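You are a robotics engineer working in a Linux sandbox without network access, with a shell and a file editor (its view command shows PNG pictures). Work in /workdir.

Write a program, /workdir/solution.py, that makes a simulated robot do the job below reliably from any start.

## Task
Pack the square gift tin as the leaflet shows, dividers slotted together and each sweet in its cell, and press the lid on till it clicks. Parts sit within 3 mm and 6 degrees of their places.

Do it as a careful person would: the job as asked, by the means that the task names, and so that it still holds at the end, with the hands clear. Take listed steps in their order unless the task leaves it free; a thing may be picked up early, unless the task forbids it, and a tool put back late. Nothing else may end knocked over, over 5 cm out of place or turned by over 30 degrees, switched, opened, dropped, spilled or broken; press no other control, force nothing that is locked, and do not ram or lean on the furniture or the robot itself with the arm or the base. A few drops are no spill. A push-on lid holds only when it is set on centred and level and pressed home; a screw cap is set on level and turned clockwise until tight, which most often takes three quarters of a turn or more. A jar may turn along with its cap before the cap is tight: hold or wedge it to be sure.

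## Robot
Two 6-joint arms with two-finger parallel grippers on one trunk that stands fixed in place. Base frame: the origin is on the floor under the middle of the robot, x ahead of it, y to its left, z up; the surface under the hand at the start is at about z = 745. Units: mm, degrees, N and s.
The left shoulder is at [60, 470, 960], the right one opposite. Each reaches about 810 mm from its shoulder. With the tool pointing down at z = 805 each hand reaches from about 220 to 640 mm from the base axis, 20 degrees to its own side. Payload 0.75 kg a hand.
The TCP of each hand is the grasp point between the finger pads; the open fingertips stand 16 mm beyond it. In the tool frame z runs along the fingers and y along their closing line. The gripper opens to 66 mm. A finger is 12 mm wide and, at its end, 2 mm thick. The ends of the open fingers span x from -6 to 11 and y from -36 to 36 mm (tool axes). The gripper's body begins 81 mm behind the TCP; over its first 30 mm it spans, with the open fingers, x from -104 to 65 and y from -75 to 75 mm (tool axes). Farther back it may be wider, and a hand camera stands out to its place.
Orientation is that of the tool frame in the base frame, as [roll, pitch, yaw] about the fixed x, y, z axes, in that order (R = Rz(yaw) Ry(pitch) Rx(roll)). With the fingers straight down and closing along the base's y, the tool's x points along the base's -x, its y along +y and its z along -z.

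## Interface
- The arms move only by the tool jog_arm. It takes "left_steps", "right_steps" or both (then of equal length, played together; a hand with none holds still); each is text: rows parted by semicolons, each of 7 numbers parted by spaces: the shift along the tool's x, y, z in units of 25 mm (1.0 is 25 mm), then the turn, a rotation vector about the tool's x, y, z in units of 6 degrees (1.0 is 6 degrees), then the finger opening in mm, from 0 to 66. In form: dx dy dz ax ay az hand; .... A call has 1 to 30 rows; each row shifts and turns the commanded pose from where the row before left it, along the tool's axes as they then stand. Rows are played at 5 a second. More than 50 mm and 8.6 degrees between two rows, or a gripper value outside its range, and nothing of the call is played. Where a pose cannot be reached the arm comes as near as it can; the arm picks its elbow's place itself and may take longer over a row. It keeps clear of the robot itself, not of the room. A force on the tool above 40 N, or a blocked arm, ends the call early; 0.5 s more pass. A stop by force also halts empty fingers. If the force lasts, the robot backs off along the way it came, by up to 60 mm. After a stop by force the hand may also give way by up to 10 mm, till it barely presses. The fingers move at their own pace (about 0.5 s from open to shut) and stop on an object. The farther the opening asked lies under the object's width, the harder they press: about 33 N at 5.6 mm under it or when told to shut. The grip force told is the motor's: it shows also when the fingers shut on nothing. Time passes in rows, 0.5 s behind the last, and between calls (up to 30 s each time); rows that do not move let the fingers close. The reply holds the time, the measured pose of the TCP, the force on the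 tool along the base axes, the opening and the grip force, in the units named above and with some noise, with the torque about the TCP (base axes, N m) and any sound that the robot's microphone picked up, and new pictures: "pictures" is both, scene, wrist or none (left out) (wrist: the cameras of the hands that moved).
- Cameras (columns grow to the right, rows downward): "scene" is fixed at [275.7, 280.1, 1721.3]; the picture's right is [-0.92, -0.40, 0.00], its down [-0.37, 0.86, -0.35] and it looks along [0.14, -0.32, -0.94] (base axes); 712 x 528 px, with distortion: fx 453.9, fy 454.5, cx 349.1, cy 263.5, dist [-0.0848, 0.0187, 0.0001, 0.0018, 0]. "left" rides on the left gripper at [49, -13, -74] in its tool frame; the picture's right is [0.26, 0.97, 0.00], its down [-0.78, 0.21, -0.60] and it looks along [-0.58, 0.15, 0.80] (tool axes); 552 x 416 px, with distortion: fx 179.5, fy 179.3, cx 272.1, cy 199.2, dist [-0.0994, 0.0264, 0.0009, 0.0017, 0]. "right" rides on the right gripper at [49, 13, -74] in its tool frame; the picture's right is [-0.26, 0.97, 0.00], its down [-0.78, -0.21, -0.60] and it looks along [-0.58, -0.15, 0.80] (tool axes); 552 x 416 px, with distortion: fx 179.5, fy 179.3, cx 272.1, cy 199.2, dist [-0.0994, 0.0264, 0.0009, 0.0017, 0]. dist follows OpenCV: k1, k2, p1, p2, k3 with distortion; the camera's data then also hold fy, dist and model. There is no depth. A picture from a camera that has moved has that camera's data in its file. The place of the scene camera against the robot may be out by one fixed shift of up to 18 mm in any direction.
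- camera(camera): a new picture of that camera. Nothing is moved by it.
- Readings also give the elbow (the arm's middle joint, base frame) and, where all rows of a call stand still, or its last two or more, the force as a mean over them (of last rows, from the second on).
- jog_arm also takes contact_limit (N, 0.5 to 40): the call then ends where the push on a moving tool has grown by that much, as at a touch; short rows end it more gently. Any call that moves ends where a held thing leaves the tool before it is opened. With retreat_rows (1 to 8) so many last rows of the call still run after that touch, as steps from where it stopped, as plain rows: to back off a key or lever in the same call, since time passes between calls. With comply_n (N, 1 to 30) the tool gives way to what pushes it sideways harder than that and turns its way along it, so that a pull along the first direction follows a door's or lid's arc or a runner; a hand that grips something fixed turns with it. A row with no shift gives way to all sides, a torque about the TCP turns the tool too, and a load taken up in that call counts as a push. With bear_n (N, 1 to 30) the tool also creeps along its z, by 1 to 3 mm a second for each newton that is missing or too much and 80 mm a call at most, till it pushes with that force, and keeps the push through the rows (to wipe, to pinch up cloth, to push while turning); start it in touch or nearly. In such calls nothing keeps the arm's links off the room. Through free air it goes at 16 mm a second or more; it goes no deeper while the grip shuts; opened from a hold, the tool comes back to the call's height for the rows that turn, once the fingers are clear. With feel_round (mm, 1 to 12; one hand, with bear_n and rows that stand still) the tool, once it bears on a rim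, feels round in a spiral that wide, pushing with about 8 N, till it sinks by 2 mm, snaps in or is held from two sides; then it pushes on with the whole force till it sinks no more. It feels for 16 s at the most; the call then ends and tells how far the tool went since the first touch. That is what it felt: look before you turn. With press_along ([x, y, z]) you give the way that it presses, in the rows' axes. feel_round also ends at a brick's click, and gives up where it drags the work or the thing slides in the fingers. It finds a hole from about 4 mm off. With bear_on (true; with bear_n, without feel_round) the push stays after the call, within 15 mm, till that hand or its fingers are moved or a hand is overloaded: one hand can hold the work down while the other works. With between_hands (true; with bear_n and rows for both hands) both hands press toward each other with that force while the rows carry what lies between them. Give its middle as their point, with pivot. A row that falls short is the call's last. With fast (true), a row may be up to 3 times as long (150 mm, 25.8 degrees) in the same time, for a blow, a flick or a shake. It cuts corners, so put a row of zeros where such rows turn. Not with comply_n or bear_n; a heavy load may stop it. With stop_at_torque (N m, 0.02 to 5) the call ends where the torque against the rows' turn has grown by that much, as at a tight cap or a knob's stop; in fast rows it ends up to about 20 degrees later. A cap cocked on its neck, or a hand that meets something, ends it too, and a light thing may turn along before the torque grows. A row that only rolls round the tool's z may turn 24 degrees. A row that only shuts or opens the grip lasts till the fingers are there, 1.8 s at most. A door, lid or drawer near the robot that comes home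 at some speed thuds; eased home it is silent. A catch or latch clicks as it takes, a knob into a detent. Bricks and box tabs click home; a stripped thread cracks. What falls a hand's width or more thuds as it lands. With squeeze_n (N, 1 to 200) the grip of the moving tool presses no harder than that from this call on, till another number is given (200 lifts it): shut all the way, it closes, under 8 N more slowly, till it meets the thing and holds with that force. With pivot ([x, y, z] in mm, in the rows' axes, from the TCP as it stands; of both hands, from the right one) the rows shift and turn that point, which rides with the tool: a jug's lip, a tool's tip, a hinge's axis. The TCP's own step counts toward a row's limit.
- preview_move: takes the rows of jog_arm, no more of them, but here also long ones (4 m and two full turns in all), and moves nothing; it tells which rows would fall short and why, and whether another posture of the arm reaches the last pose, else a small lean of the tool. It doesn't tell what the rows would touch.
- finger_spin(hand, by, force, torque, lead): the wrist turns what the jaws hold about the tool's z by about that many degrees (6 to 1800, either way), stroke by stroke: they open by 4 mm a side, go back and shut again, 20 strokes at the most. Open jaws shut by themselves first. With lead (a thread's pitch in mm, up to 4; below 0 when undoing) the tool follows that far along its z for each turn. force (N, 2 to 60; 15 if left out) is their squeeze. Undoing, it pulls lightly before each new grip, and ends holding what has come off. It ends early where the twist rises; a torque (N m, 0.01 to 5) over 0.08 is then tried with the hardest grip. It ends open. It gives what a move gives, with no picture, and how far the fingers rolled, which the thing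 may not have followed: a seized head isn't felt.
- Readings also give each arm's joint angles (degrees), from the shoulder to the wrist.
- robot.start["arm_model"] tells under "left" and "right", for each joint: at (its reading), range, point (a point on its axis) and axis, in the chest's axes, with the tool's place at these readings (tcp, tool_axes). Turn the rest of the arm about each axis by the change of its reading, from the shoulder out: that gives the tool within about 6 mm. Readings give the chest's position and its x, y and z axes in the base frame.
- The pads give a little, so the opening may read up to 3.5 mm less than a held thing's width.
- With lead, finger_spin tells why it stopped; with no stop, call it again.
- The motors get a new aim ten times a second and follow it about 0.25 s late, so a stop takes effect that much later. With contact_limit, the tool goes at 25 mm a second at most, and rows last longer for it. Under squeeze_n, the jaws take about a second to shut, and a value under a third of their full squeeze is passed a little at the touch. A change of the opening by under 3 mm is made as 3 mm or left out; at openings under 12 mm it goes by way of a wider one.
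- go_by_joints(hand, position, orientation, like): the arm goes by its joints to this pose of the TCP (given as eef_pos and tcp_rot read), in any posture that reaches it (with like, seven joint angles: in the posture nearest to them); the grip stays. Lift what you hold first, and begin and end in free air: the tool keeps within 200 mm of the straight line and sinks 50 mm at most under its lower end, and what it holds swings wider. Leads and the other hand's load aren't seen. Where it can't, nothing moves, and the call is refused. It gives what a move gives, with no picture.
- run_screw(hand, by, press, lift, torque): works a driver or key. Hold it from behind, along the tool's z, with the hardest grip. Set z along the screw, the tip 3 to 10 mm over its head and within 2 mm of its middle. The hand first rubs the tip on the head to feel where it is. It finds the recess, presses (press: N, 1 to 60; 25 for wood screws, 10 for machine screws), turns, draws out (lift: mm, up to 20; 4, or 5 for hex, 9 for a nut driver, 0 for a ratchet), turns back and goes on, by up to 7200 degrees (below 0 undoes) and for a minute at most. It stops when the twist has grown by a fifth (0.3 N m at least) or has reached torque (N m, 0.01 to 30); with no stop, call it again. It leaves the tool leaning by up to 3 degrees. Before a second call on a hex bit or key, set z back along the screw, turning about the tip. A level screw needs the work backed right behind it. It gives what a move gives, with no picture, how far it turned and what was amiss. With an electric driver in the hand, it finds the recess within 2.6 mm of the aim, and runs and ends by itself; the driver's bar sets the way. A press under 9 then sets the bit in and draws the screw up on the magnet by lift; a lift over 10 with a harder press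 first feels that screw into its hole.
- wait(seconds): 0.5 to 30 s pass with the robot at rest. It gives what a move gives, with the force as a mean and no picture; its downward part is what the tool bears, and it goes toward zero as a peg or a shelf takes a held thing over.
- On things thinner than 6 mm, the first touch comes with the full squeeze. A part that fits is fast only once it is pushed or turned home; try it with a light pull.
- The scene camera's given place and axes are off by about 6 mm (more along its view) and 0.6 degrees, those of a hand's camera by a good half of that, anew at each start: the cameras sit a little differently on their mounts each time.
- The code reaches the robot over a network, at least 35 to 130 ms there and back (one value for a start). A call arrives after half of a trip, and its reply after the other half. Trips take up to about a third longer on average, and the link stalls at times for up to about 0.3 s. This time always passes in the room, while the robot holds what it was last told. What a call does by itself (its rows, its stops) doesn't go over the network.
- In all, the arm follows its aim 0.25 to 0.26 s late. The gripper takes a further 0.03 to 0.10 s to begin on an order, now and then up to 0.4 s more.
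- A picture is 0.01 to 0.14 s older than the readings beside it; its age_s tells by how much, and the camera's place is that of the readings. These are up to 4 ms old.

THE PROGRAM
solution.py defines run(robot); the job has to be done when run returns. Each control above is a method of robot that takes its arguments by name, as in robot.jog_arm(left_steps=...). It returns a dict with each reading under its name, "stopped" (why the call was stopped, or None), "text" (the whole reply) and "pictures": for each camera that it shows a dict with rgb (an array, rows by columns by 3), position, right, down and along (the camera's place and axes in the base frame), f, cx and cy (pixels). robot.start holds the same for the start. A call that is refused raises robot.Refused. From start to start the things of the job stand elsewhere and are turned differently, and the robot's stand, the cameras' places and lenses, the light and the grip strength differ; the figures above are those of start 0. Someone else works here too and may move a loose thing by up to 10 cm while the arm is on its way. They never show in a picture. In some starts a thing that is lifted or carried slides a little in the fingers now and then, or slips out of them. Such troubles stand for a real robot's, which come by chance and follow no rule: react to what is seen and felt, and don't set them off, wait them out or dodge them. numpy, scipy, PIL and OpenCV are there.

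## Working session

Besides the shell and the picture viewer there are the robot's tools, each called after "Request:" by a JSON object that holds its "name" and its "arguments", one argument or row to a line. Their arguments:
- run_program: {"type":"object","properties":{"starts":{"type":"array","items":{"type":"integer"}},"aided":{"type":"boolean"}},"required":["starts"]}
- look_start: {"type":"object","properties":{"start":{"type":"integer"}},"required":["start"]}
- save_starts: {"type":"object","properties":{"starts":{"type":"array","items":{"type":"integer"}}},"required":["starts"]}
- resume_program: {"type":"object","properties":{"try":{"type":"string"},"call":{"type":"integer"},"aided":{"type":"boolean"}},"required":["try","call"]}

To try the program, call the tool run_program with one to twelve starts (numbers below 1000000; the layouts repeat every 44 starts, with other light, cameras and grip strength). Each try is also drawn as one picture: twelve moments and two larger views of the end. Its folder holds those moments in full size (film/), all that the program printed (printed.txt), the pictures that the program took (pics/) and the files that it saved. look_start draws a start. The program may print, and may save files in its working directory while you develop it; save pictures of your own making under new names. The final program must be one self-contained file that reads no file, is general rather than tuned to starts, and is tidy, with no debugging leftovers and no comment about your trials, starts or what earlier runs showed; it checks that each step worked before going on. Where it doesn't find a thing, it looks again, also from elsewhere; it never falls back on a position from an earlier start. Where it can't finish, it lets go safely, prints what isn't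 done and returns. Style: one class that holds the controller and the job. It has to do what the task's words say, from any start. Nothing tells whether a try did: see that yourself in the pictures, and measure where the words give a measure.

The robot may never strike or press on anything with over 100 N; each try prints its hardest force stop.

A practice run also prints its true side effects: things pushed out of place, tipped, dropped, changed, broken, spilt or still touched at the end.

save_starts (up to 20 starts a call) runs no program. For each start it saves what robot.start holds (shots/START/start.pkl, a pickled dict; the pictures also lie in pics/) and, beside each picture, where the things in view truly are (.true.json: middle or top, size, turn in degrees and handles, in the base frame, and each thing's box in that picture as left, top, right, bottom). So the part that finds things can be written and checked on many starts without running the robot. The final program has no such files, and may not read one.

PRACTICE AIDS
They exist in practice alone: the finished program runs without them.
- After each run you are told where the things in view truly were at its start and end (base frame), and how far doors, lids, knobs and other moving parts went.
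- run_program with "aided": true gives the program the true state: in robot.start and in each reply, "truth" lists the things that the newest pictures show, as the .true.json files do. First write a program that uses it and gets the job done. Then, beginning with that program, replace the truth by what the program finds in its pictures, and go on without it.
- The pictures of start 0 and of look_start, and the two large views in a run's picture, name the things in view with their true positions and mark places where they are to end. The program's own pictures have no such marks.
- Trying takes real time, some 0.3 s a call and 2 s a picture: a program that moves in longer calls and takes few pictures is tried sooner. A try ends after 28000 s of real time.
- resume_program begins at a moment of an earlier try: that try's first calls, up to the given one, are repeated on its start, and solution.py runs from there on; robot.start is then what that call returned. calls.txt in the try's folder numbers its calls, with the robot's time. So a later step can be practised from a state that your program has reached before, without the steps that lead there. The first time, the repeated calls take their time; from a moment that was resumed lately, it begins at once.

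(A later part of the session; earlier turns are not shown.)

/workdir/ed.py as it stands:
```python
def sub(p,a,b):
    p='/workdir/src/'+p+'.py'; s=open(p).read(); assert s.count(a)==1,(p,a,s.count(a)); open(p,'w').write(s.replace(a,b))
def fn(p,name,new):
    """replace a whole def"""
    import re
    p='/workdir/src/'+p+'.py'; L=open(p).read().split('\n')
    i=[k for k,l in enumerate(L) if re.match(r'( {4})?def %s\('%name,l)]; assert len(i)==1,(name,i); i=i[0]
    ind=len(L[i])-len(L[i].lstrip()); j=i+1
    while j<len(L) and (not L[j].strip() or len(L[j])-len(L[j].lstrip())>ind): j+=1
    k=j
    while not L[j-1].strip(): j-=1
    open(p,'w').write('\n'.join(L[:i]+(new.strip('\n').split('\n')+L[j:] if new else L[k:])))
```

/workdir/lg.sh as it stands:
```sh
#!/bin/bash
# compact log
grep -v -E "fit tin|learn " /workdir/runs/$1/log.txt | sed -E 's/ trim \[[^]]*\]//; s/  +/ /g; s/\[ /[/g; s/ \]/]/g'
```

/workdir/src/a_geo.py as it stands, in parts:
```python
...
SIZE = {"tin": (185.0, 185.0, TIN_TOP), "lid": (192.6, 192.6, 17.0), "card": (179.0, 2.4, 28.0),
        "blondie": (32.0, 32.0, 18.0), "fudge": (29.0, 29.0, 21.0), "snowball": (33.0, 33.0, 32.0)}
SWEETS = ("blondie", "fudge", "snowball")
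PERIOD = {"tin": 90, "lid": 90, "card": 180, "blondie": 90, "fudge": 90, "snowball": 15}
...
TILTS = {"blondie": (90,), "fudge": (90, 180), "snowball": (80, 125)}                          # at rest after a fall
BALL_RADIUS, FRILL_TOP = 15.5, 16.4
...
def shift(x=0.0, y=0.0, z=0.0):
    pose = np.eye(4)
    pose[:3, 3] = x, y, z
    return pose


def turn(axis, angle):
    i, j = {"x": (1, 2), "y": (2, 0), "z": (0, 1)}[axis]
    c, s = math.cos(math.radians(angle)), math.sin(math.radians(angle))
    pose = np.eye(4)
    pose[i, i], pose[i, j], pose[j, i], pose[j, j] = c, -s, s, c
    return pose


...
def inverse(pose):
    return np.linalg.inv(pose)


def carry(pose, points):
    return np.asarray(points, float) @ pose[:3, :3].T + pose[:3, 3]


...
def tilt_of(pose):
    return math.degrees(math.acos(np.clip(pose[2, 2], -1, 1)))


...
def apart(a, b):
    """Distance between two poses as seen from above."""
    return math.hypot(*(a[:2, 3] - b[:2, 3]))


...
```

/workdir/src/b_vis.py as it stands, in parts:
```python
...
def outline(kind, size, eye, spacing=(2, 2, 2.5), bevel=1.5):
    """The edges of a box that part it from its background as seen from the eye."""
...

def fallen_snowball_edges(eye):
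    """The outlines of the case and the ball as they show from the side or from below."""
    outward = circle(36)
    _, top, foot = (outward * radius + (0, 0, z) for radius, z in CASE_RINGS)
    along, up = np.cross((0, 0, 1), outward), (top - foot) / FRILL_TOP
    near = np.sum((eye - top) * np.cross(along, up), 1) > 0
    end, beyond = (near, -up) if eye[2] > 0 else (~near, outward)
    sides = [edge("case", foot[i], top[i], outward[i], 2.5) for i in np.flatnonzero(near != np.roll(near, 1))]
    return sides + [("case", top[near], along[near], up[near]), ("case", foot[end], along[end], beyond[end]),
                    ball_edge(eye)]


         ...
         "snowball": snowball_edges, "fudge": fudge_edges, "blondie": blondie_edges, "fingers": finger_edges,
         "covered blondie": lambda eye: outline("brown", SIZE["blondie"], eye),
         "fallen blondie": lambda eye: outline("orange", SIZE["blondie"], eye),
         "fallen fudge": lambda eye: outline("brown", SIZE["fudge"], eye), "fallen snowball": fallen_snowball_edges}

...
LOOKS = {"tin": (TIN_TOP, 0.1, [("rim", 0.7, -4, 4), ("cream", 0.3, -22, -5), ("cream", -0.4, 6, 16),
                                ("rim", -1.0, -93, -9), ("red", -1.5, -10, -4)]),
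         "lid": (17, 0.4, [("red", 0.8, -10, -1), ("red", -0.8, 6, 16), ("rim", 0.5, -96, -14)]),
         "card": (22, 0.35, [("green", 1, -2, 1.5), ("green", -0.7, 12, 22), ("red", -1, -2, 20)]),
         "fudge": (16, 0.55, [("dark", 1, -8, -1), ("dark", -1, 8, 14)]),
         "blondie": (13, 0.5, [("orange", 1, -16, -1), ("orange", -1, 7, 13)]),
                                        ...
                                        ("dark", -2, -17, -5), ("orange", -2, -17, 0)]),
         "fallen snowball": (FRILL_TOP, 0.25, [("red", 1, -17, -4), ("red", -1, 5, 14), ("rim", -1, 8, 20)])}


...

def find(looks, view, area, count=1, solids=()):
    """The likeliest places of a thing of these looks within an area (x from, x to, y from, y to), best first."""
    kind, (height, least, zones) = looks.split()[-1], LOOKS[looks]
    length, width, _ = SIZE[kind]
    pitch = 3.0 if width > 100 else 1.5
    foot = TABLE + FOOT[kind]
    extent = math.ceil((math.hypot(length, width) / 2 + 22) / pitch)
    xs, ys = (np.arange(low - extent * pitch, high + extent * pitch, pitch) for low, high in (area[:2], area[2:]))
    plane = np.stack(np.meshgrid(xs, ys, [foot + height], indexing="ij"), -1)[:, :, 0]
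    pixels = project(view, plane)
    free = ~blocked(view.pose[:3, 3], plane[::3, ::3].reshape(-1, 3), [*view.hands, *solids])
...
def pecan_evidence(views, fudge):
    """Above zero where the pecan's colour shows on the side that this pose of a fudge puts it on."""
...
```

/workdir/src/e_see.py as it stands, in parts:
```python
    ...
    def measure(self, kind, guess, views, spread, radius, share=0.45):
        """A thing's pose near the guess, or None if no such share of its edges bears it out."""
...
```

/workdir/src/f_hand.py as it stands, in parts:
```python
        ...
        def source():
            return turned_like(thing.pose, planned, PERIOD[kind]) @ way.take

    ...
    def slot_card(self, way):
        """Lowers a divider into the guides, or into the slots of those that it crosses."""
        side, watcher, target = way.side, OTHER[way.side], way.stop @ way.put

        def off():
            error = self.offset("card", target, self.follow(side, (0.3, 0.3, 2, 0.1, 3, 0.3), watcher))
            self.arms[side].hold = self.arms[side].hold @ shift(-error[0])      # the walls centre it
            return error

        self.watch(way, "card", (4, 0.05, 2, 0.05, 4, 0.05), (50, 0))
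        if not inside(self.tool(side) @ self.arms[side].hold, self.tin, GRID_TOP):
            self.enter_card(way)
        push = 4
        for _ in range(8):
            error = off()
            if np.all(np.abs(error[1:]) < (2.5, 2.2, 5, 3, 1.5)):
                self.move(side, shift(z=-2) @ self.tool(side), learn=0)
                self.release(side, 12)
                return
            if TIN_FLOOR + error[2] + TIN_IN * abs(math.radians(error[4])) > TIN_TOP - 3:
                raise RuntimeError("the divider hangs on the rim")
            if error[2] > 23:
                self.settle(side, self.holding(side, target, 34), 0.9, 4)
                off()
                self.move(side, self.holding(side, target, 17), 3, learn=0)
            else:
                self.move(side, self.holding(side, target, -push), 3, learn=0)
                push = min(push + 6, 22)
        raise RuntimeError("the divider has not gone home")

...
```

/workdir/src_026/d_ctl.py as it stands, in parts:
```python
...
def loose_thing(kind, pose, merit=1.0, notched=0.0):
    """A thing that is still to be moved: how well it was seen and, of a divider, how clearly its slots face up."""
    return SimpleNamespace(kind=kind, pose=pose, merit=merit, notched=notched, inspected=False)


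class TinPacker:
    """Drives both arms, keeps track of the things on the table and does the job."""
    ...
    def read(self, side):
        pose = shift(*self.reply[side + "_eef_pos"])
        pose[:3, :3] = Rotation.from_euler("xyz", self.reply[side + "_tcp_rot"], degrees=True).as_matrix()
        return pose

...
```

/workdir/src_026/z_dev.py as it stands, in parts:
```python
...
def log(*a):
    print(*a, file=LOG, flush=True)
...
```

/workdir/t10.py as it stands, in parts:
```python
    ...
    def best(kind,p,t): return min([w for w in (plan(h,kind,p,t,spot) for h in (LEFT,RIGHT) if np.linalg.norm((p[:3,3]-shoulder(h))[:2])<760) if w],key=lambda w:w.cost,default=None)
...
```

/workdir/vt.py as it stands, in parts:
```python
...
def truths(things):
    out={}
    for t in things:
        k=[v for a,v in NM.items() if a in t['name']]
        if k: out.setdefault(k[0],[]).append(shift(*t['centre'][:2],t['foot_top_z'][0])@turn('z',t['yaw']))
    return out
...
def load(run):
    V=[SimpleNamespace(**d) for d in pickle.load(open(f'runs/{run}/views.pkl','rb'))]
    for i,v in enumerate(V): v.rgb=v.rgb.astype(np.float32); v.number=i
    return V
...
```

```bash
cd /workdir && cat tr.sh; for s in 94 96 101; do echo == $s; ./lg.sh 028_start$s | grep -v "fit " | grep -B4 -A3 "TROUBLE the right" | cut -c1-170; done; echo == 95;  ./lg.sh 028_start95 | grep -v "fit " | grep -B42 -A22 "TROUBLE the div" | cut -c1-170
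```

```text
#!/bin/bash
# tr.sh RUN before [count]: lines before troubles
/workdir/lg.sh $1 | grep -v -E "^ #[0-9]+ (move|fingers)" | grep -m ${3:-99} -B $2 TROUBLE | cut -c1-190
== 94
 #288 move r [611.2 -200.8 773.4] miss [-0.2 -0.4 0.1] F [-0.2, 0.6, -1.2] gap 41.6
 #290 move r [611.5 -200.9 757.3] miss [-0.1 0.5 -1.4] F [4.5, 1.8, -1.1] gap 41.6
 #291 fingers r (0,) {} 31.6 3.0
 #292 jog_arm {'stopped in row 7 (right hand)': 'the held thing left the tool; the commanded pose is now the measured one'} stopped in row 7 (right hand): the held thing 
TROUBLE the right arm stopped: stopped in row 7 (right hand): the held thing left the tool; the commanded pose is now the measured one
 #294 fingers r (4.0,) {} 4.1 0.1
SNAP 294 ('blondie', array([0., 0., 4.])) t 564
 #295 fingers r (48,) {} 48.1 0.0
== 96
 #431 move r [517.6 -298.2 760.3] miss [1.1 0.3 0.4] F [3.8, 0.9, 0.2] gap 39.6
 #432 move r [517.6 -298.2 760.3] miss [1. 0.3 0.5] F [0.1, -0.3, -0.3] gap 39.6
 #433 fingers r (0,) {} 28.5 3.7
 #434 jog_arm {'stopped in row 10 (right hand)': 'the held thing left the tool; the commanded pose is now the measured one'} stopped in row 10 (right hand): the held thin
TROUBLE the right arm stopped: stopped in row 10 (right hand): the held thing left the tool; the commanded pose is now the measured one
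 #436 fingers r (4.0,) {} 3.9 0.1
SNAP 436 ('fudge', array([60., 60., 4.])) t 802
 #437 fingers r (48,) {} 47.8 0.0
== 101
 #445 move r [496.8 -122.3 775.4] miss [-0.5 -0.8 -1.] F [-0.2, -0.3, -0.7] gap 39.3
 #447 move r [497. -122.1 760.8] miss [0.6 -0.1 1.5] F [4.8, 3.4, -0.4] gap 39.3
 #448 fingers r (0,) {} 28.6 2.2
 #449 jog_arm {'stopped in row 7 (right hand)': 'the held thing left the tool; the commanded pose is now the measured one'} stopped in row 7 (right hand): the held thing 
TROUBLE the right arm stopped: stopped in row 7 (right hand): the held thing left the tool; the commanded pose is now the measured one
 #451 fingers r (4.0,) {} 4.1 0.1
SNAP 451 ('fudge', array([-60., -60., 4.])) t 800
 #452 fingers r (48,) {} 48.5 0.0
== 95
 #249 move l [396.5 265.5 787.6] miss [0.7 0.7 1.4] F [0.2, -0.8, 0.3] gap 18.8
 #251 move l [396.3 265.6 766.6] miss [-1.1 -0.9 -0.2] F [-1.6, 1.6, -0.3] gap 18.8
 #252 move l [396.3 265.6 766.6] miss [0.7 -1.1 0.8] F [-0.4, -0.3, 0.6] gap 18.8
 #253 move l [396.3 265.6 766.6] miss [1.7 0.3 1.] F [1.1, -0.4, -0.1] gap 18.8
 #254 move l [396.3 265.6 766.6] miss [0.1 0.9 -0.5] F [-1.0, 0.4, -1.5] gap 18.8
 #255 fingers l (0,) {} 1.7 24.2
 #255 fingers r (0,) {} 0.0 18.9
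 #256 move r [379. -208.6 895.7] miss [0.1 -2.6 -0.5] F [-1.4, -1.2, -0.8] gap 0.0
 #257 move l [396.4 266.3 828.5] miss [-0.2 -0.1 1.] F [1.7, -0.9, -0.8] gap 1.7
 #258 move l [349. -28.5 828.6] miss [-2.9 0.6 -0.2] F [-2.4, 5.0, -2.0] gap 1.7
 follow card in tin [-29.61 -5.86 67.79] [-0.04 -0.76 -90.4] tip [-2.56 -0.12 16.68]
 #261 move l [345.2 -28.2 816.2] miss [-0.7 0.6 -0.7] F [0.2, -1.1, -0.5] gap 1.7
 #262 move l [335.6 -28.6 814.2] miss [-0.1 1.3 -0.6] F [-1.8, 3.2, -1.8] gap 1.7
 follow card in tin [-28.19 0.33 52.31] [0.29 -4.59 -89.3] tip [-1.58 -0.34 17.32]
 #266 move l [331.6 -29. 804.1] miss [1.8 1.4 -1.5] F [-2.2, 4.2, -0.6] gap 1.7
 follow card in tin [-28.48 0.54 41.48] [0.48 -0.78 -89.43] tip [-1.81 -0.28 16.96]
 OFFSET card [-30. 0. 4.] [-0.54 1.52 37.48 0.49 -0.78 0.57]
 #269 move l [333.7 -28.9 799.1] miss [-0.2 0.2 0.2] F [-1.9, 3.9, -0.9] gap 1.7
 follow card in tin [-30.02 0.53 40.08] [0.03 -0.32 -89.8] tip [-2.09 -0.05 15.09]
 OFFSET card [-30. 0. 4.] [-0.53 -0.02 36.08 0.03 -0.32 0.2]
 #272 move l [333.5 -28.5 780.2] miss [-0.5 -0. 0.1] F [-2.3, 4.7, -0.3] gap 1.7
 follow card in tin [-29.48 0.52 21.31] [0.26 -0.24 -89.97] tip [-2.72 -0.14 14.78]
 OFFSET card [-30. 0. 4.] [-0.52 0.52 17.31 0.26 -0.24 0.03]
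 #275 move l [333. -28.8 759.] miss [0.2 -0.3 4.4] F [1.6, -2.6, 5.7] gap 1.7
 follow card in tin [-29.9 -0.1 0.89] [-0.11 -0.1 -90.25] tip [-3.05 -0.67 18.06]
 OFFSET card [-30. 0. 4.] [0.1 0.1 -3.11 -0.11 -0.1 -0.25]
 #278 move l [333.2 -29.1 756.5] miss [0.4 -1. 6.9] F [-4.5, 7.0, 2.0] gap 1.7
 follow card in tin [-29.77 -0.11 0.77] [-0.28 0.13 -90.19] tip [-3.08 -0.86 18.14]
 OFFSET card [-30. 0. 4.] [0.11 0.23 -3.23 -0.28 0.13 -0.19]
 #281 move l [333.5 -30.4 750.7] miss [2.4 -4.7 12.6] F [1.6, -1.4, 11.3] gap 1.7
 follow card in tin [-29.96 -0.32 0.25] [-0.99 -0.08 -90.23] tip [-3.25 -0.96 18.62]
 OFFSET card [-30. 0. 4.] [0.32 0.04 -3.75 -0.99 -0.08 -0.23]
 #284 move l [335.9 -35.3 745.] miss [3.6 -6. 18.1] F [-1.3, 0.6, 13.7] gap 1.7
 follow card in tin [-30.15 -0.68 0.2] [-1.05 -0.13 -90.38] tip [-3.25 -0.9 18.49]
 OFFSET card [-30. 0. 4.] [0.68 -0.15 -3.8 -1.05 -0.13 -0.38]
 #287 move l [339.5 -41.3 744.8] miss [3.3 -6. 18.2] F [-3.0, 5.9, 13.1] gap 1.7
 follow card in tin [-30.14 -0.82 0.52] [-1.45 -0.25 -90.2] tip [-2.76 -0.97 18.13]
 OFFSET card [-30. 0. 4.] [0.82 -0.14 -3.48 -1.45 -0.25 -0.2]
 #290 move l [342.9 -47.5 744.5] miss [3.1 -6. 18.2] F [-3.1, 5.4, 11.4] gap 1.7
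 follow card in tin [-30.02 -0.51 0.16] [-1.11 0.2 -90.22] tip [-2.43 -0.98 18.26]
 OFFSET card [-30. 0. 4.] [0.51 -0.02 -3.84 -1.11 0.2 -0.22]
 #293 move l [345.9 -53.6 744.6] miss [2.6 -4.5 18.2] F [-4.7, 10.0, 9.7] gap 1.7
TROUBLE the divider has not gone home
 #295 move l [348.6 -58.3 833.2] miss [-1.4 0.7 -1.9] F [4.1, -9.1, -0.4] gap 1.7
 #296 fingers r (4.0,) {} 4.1 0.0
SNAP 296 ('card', array([-30., 0., 4.])) t 564
 #297 fingers r (0,) {} 0.0 19.1
 #298 move r [378. -234.2 895.7] miss [2.1 -1.4 -1.2] F [1.3, 0.2, -0.6] gap 0.0
 #299 move l [353.2 -54.3 832.6] miss [-0.6 0.7 1.] F [4.0, -5.7, 0.9] gap 1.7
 follow card in tin [-26.31 -4.99 73.6] [-2.1 -1.1 -89.94] tip [-2.44 -0.28 15.81]
 #302 move l [352.8 -57.7 815.5] miss [-1.5 1.8 -1.9] F [-0.8, 2.2, -0.9] gap 1.7
 #303 move l [352.8 -57.7 815.5] miss [-0.2 -0.3 6.1] F [-4.1, 10.0, 0.2] gap 1.7
 #304 move l [352.8 -57.7 815.5] miss [-0.7 1. -1.1] F [0.7, -0.4, -0.1] gap 1.7
 #305 move l [343.2 -57.9 813.5] miss [0.8 2. -3.] F [3.8, -6.1, -1.1] gap 1.7
 follow card in tin [-27.69 0.29 49.6] [0.23 -4.42 -89.46] tip [-1.97 -0.53 17.02]
 #309 move l [340. -58.2 803.7] miss [1.7 1.9 -3.5] F [4.7, -9.3, -0.5] gap 1.7
 follow card in tin [-27.58 0.51 40.36] [0.18 -0.57 -89.1] tip [-2.54 -0.34 15.41]
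 OFFSET card [-30. 0. 4.] [-0.51 2.42 36.36 0.19 -0.56 0.91]
 #312 move l [341.9 -58.6 797.8] miss [0.2 1.7 0.7] F [-3.8, 7.1, -1.8] gap 1.7
 #313 move l [341.9 -58.6 797.8] miss [-0.3 1.2 -0.2] F [-4.4, 6.7, -0.5] gap 1.7
 #314 move l [341.9 -58.6 797.8] miss [-0.7 -0.6 -1.7] F [3.8, -6.9, -1.2] gap 1.7
 #315 move l [341.9 -58.6 797.8] miss [-0.1 -0.7 0.3] F [-0.4, 1.7, -0.5] gap 1.7
 follow card in tin [-31.1 -0.25 39.63] [-0.21 -0.7 -90.01] tip [-2.47 -0.28 14.43]
 OFFSET card [-30. 0. 4.] [0.25 -1.1 35.63 -0.21 -0.7 -0.01]
 #318 move l [341.9 -58. 779.5] miss [-0.9 1.3 -2.5] F [1.5, -0.9, -0.7] gap 1.7
```

```bash
cd /workdir && cat > /tmp/a.py <<'E'
import re,glob,numpy as np
np.set_printoptions(precision=2,suppress=True,linewidth=150)
rev=[];last=[]
for f in sorted(glob.glob('runs/02[568]*/log.txt')):
    L=open(f).read().split('\n'); seen=False; prev=None
    for l in L:
        if 'PICK' in l:
            if prev is not None and not seen: last.append(prev)
            prev=None
        if 'PICK' in l and 'blondie' in l: seen=True
        if 'OFFSET card' in l:
            v=np.array(re.findall(r'\[([^]]*)\]',l)[1].split(),float); prev=v
            if seen: rev.append(v)
for a in (rev,last):
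    a=np.array(a); print(len(a),a.mean(0),a.std(0),a.min(0),a.max(0),sep='\n')
a=np.array(rev); print(np.sort(a[:,2]+90*np.abs(np.radians(a[:,4])))[-10:])
E
python /tmp/a.py; grep -n "fit card" runs/028_start95/log.txt | sed -n '60,75p' | cut -c1-150; grep -h "fit card \[.*,.*,.*,.*\] at" runs/028*/log.txt | awk '{print $(NF)}' | sort -n | head -5
```

```text
156
[-0.05  0.05 -0.8  -0.16 -0.08  0.1 ]
[0.2  0.66 0.56 1.43 0.36 0.51]
[-0.6  -1.29 -2.97 -5.08 -1.59 -1.79]
[0.47 1.68 0.41 5.04 0.72 1.62]
144
[ 0.52  0.05 -0.49 -0.   -0.01  0.03]
[0.54 0.62 0.79 0.29 0.43 0.23]
[-1.31 -1.38 -2.17 -2.19 -1.54 -0.95]
[1.77 1.65 1.74 0.42 1.28 0.63]
[0.31 0.38 0.39 0.42 0.45 0.48 0.63 0.63 0.7  1.1 ]
1058:    fit card [203, 204, 205, 206, 207, 208, 209, 210] at [371.3 -30.  747.8] 90.0 d [ 0.2 -0.8 -1.4 -0.9 -0.6 -0.2] n 402 0.56
1060:    fit card [203, 204, 205, 206, 207, 208, 209, 210] at [310.6 -30.5 748.8] 90.2 d [-0.3  0.  -0.3 -0.7 -0.4  0. ] n 356 0.72
1062:    fit card [203, 204, 205, 206, 207, 208, 209, 210] at [340.5  -0.2 747.1] -178.7 d [ 0.  -0.  -2.  -0.5 -1.   1.1] n 410 0.67
1064:    fit card [203, 204, 205, 206, 207, 208, 209, 210] at [341.  -61.1 748.1] -179.3 d [-0.3  0.9 -1.1  1.  -0.4  0.6] n 484 0.81
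1186:    fit card [223, 224, 225, 226, 227, 228, 229, 230] at [373.3 -28.7 747.7] 90.4 d [-0.1 -1.  -1.2 -1.5 -0.6 -0.2] n 433 0.61
1188:    fit card [223, 224, 225, 226, 227, 228, 229, 230] at [312.7 -29.2 748.5] 90.8 d [ 0.1 -0.4 -0.2 -0.6 -0.3  0.2] n 354 0.71
1190:    fit card [223, 224, 225, 226, 227, 228, 229, 230] at [341.7   1.  747.1] 178.9 d [ 0.3  0.1 -1.7 -0.1 -1.2 -1.7] n 400 0.66
1192:    fit card [223, 224, 225, 226, 227, 228, 229, 230] at [343.1 -59.9 747.7] 178.8 d [-0.5  1.  -1.2  2.2 -0.1 -1.8] n 513 0.83
1447:    fit card [271, 272, 273, 274, 275, 276, 277, 278] at [372.7 -29.  746.7] 90.4 d [-0.1 -0.5 -2.1 -0.3 -0.6 -0.3] n 377 0.61
1449:    fit card [271, 272, 273, 274, 275, 276, 277, 278] at [312.7 -29.7 748.6] 90.8 d [-0.1 -0.5  0.  -0.8 -0.1  0.1] n 329 0.69
1451:    fit card [271, 272, 273, 274, 275, 276, 277, 278] at [341.8   0.4 747.3] 179.4 d [ 0.1  0.3 -1.4 -0.1 -1.6 -1.3] n 405 0.71
1453:    fit card [271, 272, 273, 274, 275, 276, 277, 278] at [343.2 -59.4 747.2] -179.7 d [-0.6  0.1 -1.4 -1.1 -0.2 -0.3] n 396 0.71
0.49
0.53
0.53
0.54
0.54
```

```bash
cd /workdir && cat > /tmp/e.py <<'E'
from ed import *
sub('f_hand','if np.all(np.abs(error[1:]) < (2.5, 2.2, 5, 3, 1.5)):','if error[2] < 2.2 and np.all(np.abs(error[1:]) < (2.5, 6, 5, 3, 1.5)):')
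E
PYTHONPATH=.:$PYTHONPATH python /tmp/e.py; rm -rf src_028; cp -r src src_028; cat > /tmp/e.py <<'E'
from ed import *
fn('e_see','find_stray','''
    def find_stray(self, kind, spot, views):
        """The pose of a sweet that is neither in stock nor packed and lies near a spot in any way, or None."""
        x, y = spot[:2, 3]
        places = [place for view in views for looks in (*SWEETS, "fallen snowball")
                  for place in find(looks, view, (x - 100, x + 100, y - 100, y + 100), 5)]
        known = [thing.pose for thing in self.loose] + [self.tin @ place for _, place in self.packed[4:]]
        middle, fits = shift(z=SIZE[kind][2] / 2), []
        turns = [(yaw, 0) for yaw in range(0, PERIOD[kind], 30)]
        turns += itertools.product(range(0, 360 if kind == "snowball" else 180, 30), TILTS[kind])
        for _, place in sorted(places, key=lambda place: -place[0]):
            if len(fits) < 4 * len(turns) and all(apart(place, other) > 18 for other in known):
                known.append(place)
                for yaw, tilt in turns:
                    guess = place @ middle @ turn("z", yaw) @ turn("y", tilt) @ inverse(middle)
                    fits.append(self.measure(kind, guess, views, (5, 5, 5, 10, 10, 10) if tilt else (5, 5, 4, 3, 3, 10), 16))
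        if not any(fits):
            return None
        self.fits = fits
        self.best = max(filter(None, fits), key=lambda seen: seen.count * seen.share ** 3)
        pose = self.best.pose
        either_way = [pose, pose @ middle @ turn("y", 180) @ inverse(middle)]
        if kind == "fudge":
            return max(either_way, key=lambda pose: pecan_evidence(views, pose))
        return min(either_way, key=tilt_of) if kind == "blondie" else pose
''')
E
PYTHONPATH=.:$PYTHONPATH python /tmp/e.py
cat > st2.py <<'E'
from vt import *
exec(''.join(open('src/%s.py'%n).read() for n in ('c_plan','d_ctl','e_see','f_hand','g_job')))
D=pickle.load(open('drops.pkl','rb')); out={}
for i,d in enumerate(D):
    if d['kind'] not in sys.argv[1:] and str(i) not in sys.argv[1:]: continue
    j=TinPacker.__new__(TinPacker); j.tin=d['tin']; j.packed=d['packed']; j.arms={}; j.fits=[]
    vs=[SimpleNamespace(**{**v,'rgb':v['rgb'].astype(np.float32)}) for v in d['views']]; c=np.array(d['true']['centre'])
    oth={tuple(t['centre']):t for v in vs for t in v.truth if any(s in t['name'] for s in SWEETS) and np.linalg.norm(t['centre']-c)>5}
    j.loose=[loose_thing(k,p) for k,ps in truths(oth.values()).items() for p in ps]
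    t=time.time(); p=j.find_stray(d['kind'],shift(*(d['spot'][:3,3]+c)/2),vs)
    F=[f for f in j.fits if f]; out[i]=F
    def s(fs):
        if not fs: return '-'
        f=max(fs,key=lambda f:f.count*f.share**3); return 'e%.0f t%.0f n%d %.2f'%(np.linalg.norm(carry(f.pose,(0,0,SIZE[d['kind']][2]/2))-c),tilt_of(f.pose),f.count,f.share)
    print(i,d['cls'],'true',d['true']['tilt'],'| up',s([f for f in F if tilt_of(f.pose)<35]),'| fallen',s([f for f in F if tilt_of(f.pose)>=35]),'| %s %.0fs'%('-' if p is None else round(tilt_of(p)),time.time()-t),flush=True)
pickle.dump(out,open('/tmp/fits_%s.pkl'%sys.argv[1],'wb'))
E
(OMP_NUM_THREADS=1 python st2.py snowball > /tmp/s1.txt 2>&1 &) ; OMP_NUM_THREADS=1 python st2.py fudge blondie > /tmp/s2.txt 2>&1; cat /tmp/s1.txt
```

```text
3 ('table', 'side') true 77 | up - | fallen e3 t74 n142 0.82 | 74 17s
4 ('table', 'up') true 0 | up - | fallen - | - 20s
5 ('tray', 'up') true 0 | up e3 t7 n99 0.76 | fallen e9 t144 n82 0.65 | 7 5s
11 ('tray', 'up') true 0 | up e4 t6 n136 0.61 | fallen e7 t158 n125 0.64 | 158 13s
12 ('tray', 'up') true 0 | up e5 t4 n63 0.48 | fallen e8 t160 n78 0.67 | 160 8s
19 ('tray', 'up') true 0 | up - | fallen - | - 18s
20 ('tin', 'up') true 0 | up e4 t5 n136 0.74 | fallen e4 t160 n97 0.62 | 5 12s
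21 ('tray', 'up') true 0 | up e3 t5 n147 0.94 | fallen e4 t152 n89 0.72 | 5 17s
29 ('tray-high', 'up') true 0 | up - | fallen e132 t135 n101 0.64 | 135 13s
30 ('table', 'up') true 0 | up - | fallen - | - 21s
31 ('tray', 'up') true 0 | up e1 t2 n147 0.67 | fallen e3 t152 n112 0.53 | 2 18s
37 ('table', 'side') true 115 | up - | fallen e4 t114 n158 0.83 | 114 18s
38 ('table', 'side') true 77 | up - | fallen e4 t79 n90 0.58 | 79 14s
39 ('tray-high', 'lean') true 19 | up - | fallen e71 t122 n109 0.73 | 122 17s
46 ('tray', 'up') true 0 | up e8 t6 n153 0.70 | fallen e9 t146 n136 0.68 | 6 5s
47 ('table', 'side') true 77 | up - | fallen e6 t76 n68 0.73 | 76 9s
48 ('tray', 'up') true 0 | up e6 t5 n122 0.82 | fallen e8 t143 n95 0.76 | 5 4s
49 ('table', 'side') true 77 | up - | fallen - | - 14s
56 ('tray-high', 'lean') true 41 | up e7 t6 n74 0.53 | fallen e6 t42 n73 0.67 | 42 13s
57 ('table', 'up') true 0 | up - | fallen - | - 13s
64 ('table', 'up') true 0 | up e3 t2 n106 0.59 | fallen e9 t151 n79 0.50 | 2 17s
65 ('table', 'side') true 119 | up - | fallen e1 t122 n91 0.59 | 122 16s
66 ('tray', 'up') true 0 | up e2 t6 n117 0.64 | fallen e5 t154 n84 0.54 | 6 24s
74 ('tray-high', 'up') true 1 | up e81 t7 n149 0.89 | fallen e83 t145 n100 0.67 | 7 14s
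75 ('tray', 'up') true 0 | up e3 t5 n187 0.75 | fallen e5 t156 n153 0.66 | 5 15s
76 ('tin', 'over') true 150 | up - | fallen e4 t155 n119 0.76 | 155 16s
77 ('table', 'side') true 119 | up - | fallen e3 t117 n157 0.88 | 117 13s
84 ('tray', 'up') true 0 | up e4 t4 n120 0.57 | fallen e6 t167 n117 0.64 | 167 9s
85 ('tray', 'up') true 0 | up e3 t6 n146 0.65 | fallen e5 t158 n145 0.73 | 158 9s
86 ('table', 'side') true 77 | up - | fallen e3 t79 n61 0.70 | 79 15s
93 ('tray', 'up') true 0 | up e3 t6 n177 0.94 | fallen e5 t156 n114 0.68 | 6 19s
94 ('tray', 'up') true 0 | up - | fallen - | - 19s
95 ('tray', 'up') true 0 | up - | fallen - | - 19s
96 ('tin', 'up') true 0 | up - | fallen - | - 13s
102 ('tray', 'up') true 0 | up e3 t4 n192 0.88 | fallen e6 t152 n129 0.70 | 4 5s
```

```bash
cd /workdir && cat /tmp/s2.txt | awk '{$NF="";print}' | cut -c1-110; cat > /tmp/a.py <<'E'
import re,glob
for f in sorted(glob.glob('runs/0*/log.txt')):
    if '027_' in f: continue
    L=open(f).read().split('\n'); pick=None; n=0; k=0
    for l in L:
        if 'PICK' in l: pick=l.split()[1:3]; k+=1
        if ' fingers ' in l and '(0,)' in l: n=0
        if ' move ' in l: n+=1
        if 'TROUBLE' in l and ('left the tool' in l or 'not in the fingers' in l): print(f[5:-8],k,pick,n,re.findall(r'row \d+',l))
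E
python /tmp/a.py
```

```text
0 ('tray', 'side') true 90 | up - | fallen e6 t90 n96 0.68 | 90 
1 ('table', 'lean') true 24 | up e3 t21 n200 0.94 | fallen e4 t158 n136 0.97 | 21 
2 ('table', 'up') true 0 | up e3 t0 n183 0.87 | fallen e3 t178 n122 0.89 | 0 
7 ('tin', 'side') true 90 | up - | fallen e93 t93 n52 0.64 | 87 
8 ('tin', 'over') true 180 | up e4 t4 n182 0.93 | fallen e4 t62 n106 0.73 | 4 
9 ('tray', 'up') true 0 | up e119 t4 n274 0.78 | fallen e8 t177 n196 0.88 | 3 
10 ('tray', 'up') true 0 | up e6 t4 n165 0.80 | fallen e6 t173 n127 0.86 | 4 
14 ('tray', 'up') true 0 | up e4 t3 n366 1.00 | fallen e4 t48 n198 0.75 | 3 
15 ('table', 'lean') true 21 | up e4 t17 n219 0.97 | fallen e4 t39 n122 0.74 | 17 
16 ('tray', 'up') true 0 | up e5 t3 n346 0.96 | fallen e5 t177 n231 0.96 | 3 
17 ('tray-high', 'side') true 89 | up - | fallen e74 t69 n63 0.46 | 111 
18 ('table', 'side') true 90 | up - | fallen e3 t92 n183 0.95 | 88 
23 ('table', 'up') true 0 | up e1 t4 n303 0.99 | fallen e1 t48 n177 0.77 | 4 
24 ('tray', 'side') true 90 | up e11 t8 n111 0.48 | fallen e1 t92 n169 0.94 | 88 
25 ('tin-high', 'up') true 0 | up - | fallen e90 t78 n50 0.56 | 102 
26 ('tray', 'up') true 0 | up e5 t3 n279 0.87 | fallen e6 t174 n198 0.97 | 3 
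27 ('tray', 'up') true 0 | up e3 t4 n268 0.80 | fallen e4 t173 n185 0.84 | 4 
28 ('table', 'side') true 90 | up - | fallen e2 t90 n150 0.83 | 90 
33 ('tin', 'side') true 90 | up e143 t0 n19 0.51 | fallen e143 t87 n22 0.81 | 87 
34 ('table', 'lean') true 19 | up e5 t16 n232 0.93 | fallen e5 t55 n116 0.62 | 16 
35 ('tray', 'side') true 82 | up - | fallen e6 t81 n127 0.71 | 81 
36 ('table', 'up') true 0 | up e4 t4 n100 0.94 | fallen e5 t179 n54 0.96 | 4 
41 ('table', 'up') true 0 | up e6 t2 n308 0.96 | fallen e7 t58 n163 0.71 | 2 
42 ('table', 'side') true 90 | up e10 t7 n61 0.61 | fallen e7 t90 n66 1.00 | 90 
43 ('tray', 'up') true 0 | up e7 t1 n353 0.98 | fallen e7 t179 n236 0.98 | 1 
44 ('tray', 'side') true 90 | up - | fallen e5 t90 n186 0.78 | 90 
45 ('tin', 'side') true 90 | up e7 t5 n84 0.45 | fallen e3 t90 n128 0.85 | 90 
51 ('tray', 'up') true 0 | up - | fallen e89 t90 n241 0.99 | 90 
52 ('tray', 'up') true 0 | up e7 t2 n207 0.97 | fallen e133 t91 n200 0.90 | 2 
53 ('tray', 'up') true 0 | up e7 t3 n231 0.93 | fallen e7 t176 n162 0.96 | 3 
54 ('tray', 'up') true 0 | up e6 t1 n262 0.93 | fallen e6 t178 n169 0.90 | 1 
55 ('tray', 'up') true 0 | up e6 t1 n177 0.91 | fallen e6 t178 n126 0.94 | 1 
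59 ('table', 'up') true 0 | up e3 t4 n278 1.00 | fallen e3 t48 n164 0.77 | 4 
60 ('tray', 'over') true 180 | up e2 t4 n150 0.96 | fallen e3 t51 n96 0.73 | 4 
61 ('tray', 'lean') true 13 | up e5 t11 n158 0.66 | fallen e4 t158 n118 0.75 | 22 
62 ('tin', 'over') true 169 | up e103 t5 n51 0.48 | fallen e3 t169 n96 0.74 | 11 
63 ('table', 'up') true 0 | up e3 t2 n197 0.98 | fallen e4 t177 n138 0.98 | 2 
68 ('tray', 'lean') true 12 | up e3 t9 n293 1.00 | fallen e3 t43 n179 0.78 | 9 
69 ('tray', 'side') true 90 | up - | fallen e3 t91 n165 1.00 | 89 
70 ('tray', 'up') true 0 | up e5 t1 n321 0.90 | fallen e118 t177 n209 0.98 | 1 
71 ('tray', 'up') true 0 | up e4 t1 n282 0.89 | fallen e4 t179 n186 0.89 | 1 
72 ('table', 'over') true 169 | up e5 t9 n81 0.58 | fallen e5 t167 n93 0.96 | 167 
73 ('tray', 'up') true 0 | up e4 t0 n293 0.94 | fallen e4 t179 n189 0.90 | 0 
79 ('tray-high', 'up') true 0 | up - | fallen e44 t96 n68 0.52 | 84 
80 ('tray', 'side') true 90 | up - | fallen e3 t90 n168 0.94 | 90 
81 ('tray', 'up') true 0 | up e5 t1 n183 0.75 | fallen e5 t177 n119 0.72 | 1 
82 ('table', 'up') true 0 | up e4 t2 n245 0.92 | fallen e4 t176 n168 0.97 | 2 
83 ('table', 'side') true 90 | up - | fallen e6 t91 n145 0.88 | 89 
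88 ('tray', 'side') true 90 | up e9 t8 n141 0.47 | fallen e3 t90 n227 0.97 | 90 
89 ('tray', 'up') true 0 | up e3 t2 n211 0.98 | fallen e3 t57 n130 0.81 | 2 
90 ('table', 'side') true 90 | up e7 t8 n128 0.53 | fallen e7 t171 n132 0.86 | 171 
91 ('table', 'side') true 90 | up e8 t4 n44 0.46 | fallen e4 t91 n43 0.93 | 89 
92 ('tray', 'side') true 90 | up - | fallen e2 t90 n127 0.89 | 90 
98 ('tray', 'up') true 0 | up e3 t2 n210 0.94 | fallen e3 t57 n119 0.77 | 2 
99 ('tray', 'up') true 0 | up e147 t3 n296 0.93 | fallen e147 t178 n212 1.00 | 3 
100 ('tin', 'up') true 0 | up e4 t1 n193 0.94 | fallen e4 t179 n109 0.90 | 1 
101 ('table', 'side') true 90 | up - | fallen e5 t91 n155 0.89 | 89 
016_start0 26 ['right', 'snowball'] 4 ['row 5']
018_start0 1 ['left', 'lid'] 1 ['row 6']
018_start0 1 ['left', 'lid'] 2 []
020_start2 14 ['right', 'snowball'] 0 ['row 7']
022_start17 6 ['right', 'blondie'] 1 ['row 8']
022_start21 26 ['left', 'fudge'] 0 ['row 7']
022_start21 29 ['left', 'lid'] 1 ['row 6']
023_start45 8 ['right', 'fudge'] 0 ['row 7']
024_start52 11 ['right', 'fudge'] 0 ['row 6']
025_start48 8 ['right', 'blondie'] 0 ['row 9']
025_start48 23 ['left', 'lid'] 1 ['row 6']
025_start61 7 ['right', 'blondie'] 0 ['row 6']
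025_start72 10 ['right', 'fudge'] 0 ['row 9']
026_start66 10 ['right', 'fudge'] 0 ['row 7']
028_start101 9 ['right', 'fudge'] 0 ['row 7']
028_start94 6 ['right', 'blondie'] 0 ['row 7']
028_start95 15 ['right', 'fudge'] 0 ['row 7']
028_start96 10 ['right', 'fudge'] 0 ['row 10']
```

```bash
cd /workdir && rm -rf src_stray && cp -r src src_stray && cp src_026/a_geo.py src_026/e_see.py src/ && cat > /tmp/e.py <<'E'
from ed import *
fn('b_vis','fallen_snowball_edges','')
fn('b_vis','pecan_evidence','')
sub('b_vis','''outline("brown", SIZE["blondie"], eye),
         "fallen blondie": lambda eye: outline("orange", SIZE["blondie"], eye),
         "fallen fudge": lambda eye: outline("brown", SIZE["fudge"], eye), "fallen snowball": fallen_snowball_edges}''','''outline("brown", SIZE["blondie"], eye)}''')
sub('b_vis',''',
         "fallen snowball": (FRILL_TOP, 0.25, [("red", 1, -17, -4), ("red", -1, 5, 14), ("rim", -1, 8, 20)])}''','}')
sub('b_vis','''def find(looks, view, area, count=1, solids=()):
    """The likeliest places of a thing of these looks within an area (x from, x to, y from, y to), best first."""
    kind, (height, least, zones) = looks.split()[-1], LOOKS[looks]''','''def find(kind, view, area, count=1, solids=()):
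    """The likeliest places of a kind of thing within an area (x from, x to, y from, y to), best first."""
    height, least, zones = LOOKS[kind]''')
E
PYTHONPATH=.:$PYTHONPATH python /tmp/e.py; diff src_026/b_vis.py src/b_vis.py; rm -rf src_028; cp -r src src_028; ./build.sh dev
```

```text
68c68
< def outline(kind, size, eye, spacing, bevel=0.0):
---
> def outline(kind, size, eye, spacing=(2, 2, 2.5), bevel=1.5):
116a117,130
> def circle(count):
>     angle = np.linspace(0, 2 * math.pi, count, endpoint=False)
>     return np.c_[np.cos(angle), np.sin(angle), 0 * angle]
> 
> 
> def ball_edge(eye):
>     """The outline of a snowball where it stands out of its case."""
>     sight, outward = eye - (0, 0, FRILL_TOP), circle(36)
>     frame, sine = Rotation.align_vectors([sight], [(0, 0, 1)])[0], BALL_RADIUS / np.linalg.norm(sight)
>     normal = frame.apply(outward * math.sqrt(1 - sine ** 2) + (0, 0, sine))
>     far, along = normal[:, 2] > 0.3, frame.apply(np.cross((0, 0, 1), outward))
>     return "any", normal[far] * BALL_RADIUS + (0, 0, FRILL_TOP), along[far], normal[far]
> 
> 
119,120c133
<     angle = np.radians(np.arange(0, 360, 10.0))
<     outward = np.c_[np.cos(angle), np.sin(angle), 0 * angle]
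---
>     outward = circle(36)
125,128d137
<     sight = eye - (0, 0, FRILL_TOP)
<     frame, sine = Rotation.align_vectors([sight], [(0, 0, 1)])[0], BALL_RADIUS / np.linalg.norm(sight)
<     normal = frame.apply(outward * math.sqrt(1 - sine ** 2) + (0, 0, sine))
<     far = normal[:, 2] > 0.3
130c139
<             ("any", normal[far] * BALL_RADIUS + (0, 0, FRILL_TOP), frame.apply(along)[far], normal[far])]
---
>             ball_edge(eye)]
135,139c144,147
<     angle = np.radians(np.arange(0, 360, 12.0))
<     round_ = np.c_[np.cos(angle), np.sin(angle), 0 * angle]
<     outward = round_ / PECAN / np.linalg.norm(round_ / PECAN, axis=1, keepdims=True)
<     pecan = "pecan", (round_ + (0, 0, 1)) * PECAN, np.cross((0, 0, 1), outward), outward
<     return outline("brown", SIZE["fudge"], eye, (2, 2, 2.5), 1.5) + [pecan]
---
>     ring = circle(30)
>     outward = ring / PECAN / np.linalg.norm(ring / PECAN, axis=1, keepdims=True)
>     pecan = "pecan", (ring + (0, 0, 1)) * PECAN, np.cross((0, 0, 1), outward), outward
>     return outline("brown", SIZE["fudge"], eye) + [pecan]
145c153
<     return outline("orange", SIZE["blondie"], eye, (2, 2, 2.5), 1.5) + square(lambda eye: [top] * int(eye[0] > 24), eye)
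---
>     return outline("orange", SIZE["blondie"], eye) + square(lambda eye: [top] * int(eye[0] > 24), eye)
156c164
< EDGES = {"tin": tin_edges, "lid": lid_edges, "card": lambda eye: outline("green", SIZE["card"], eye, (4, 4, 2)),
---
> EDGES = {"tin": tin_edges, "lid": lid_edges, "card": lambda eye: outline("green", SIZE["card"], eye, (4, 4, 2), 0),
158c166
<          "covered blondie": lambda eye: outline("brown", SIZE["blondie"], eye, (2, 2, 2.5), 1.5)}
---
>          "covered blondie": lambda eye: outline("brown", SIZE["blondie"], eye)}
307c315
< def find(kind, view, area, count=1, solids=(), foot=None):
---
> def find(kind, view, area, count=1, solids=()):
312c320
<     foot = TABLE + (FOOT[kind] if foot is None else foot)
---
>     foot = TABLE + FOOT[kind]
1753 solution.py
```

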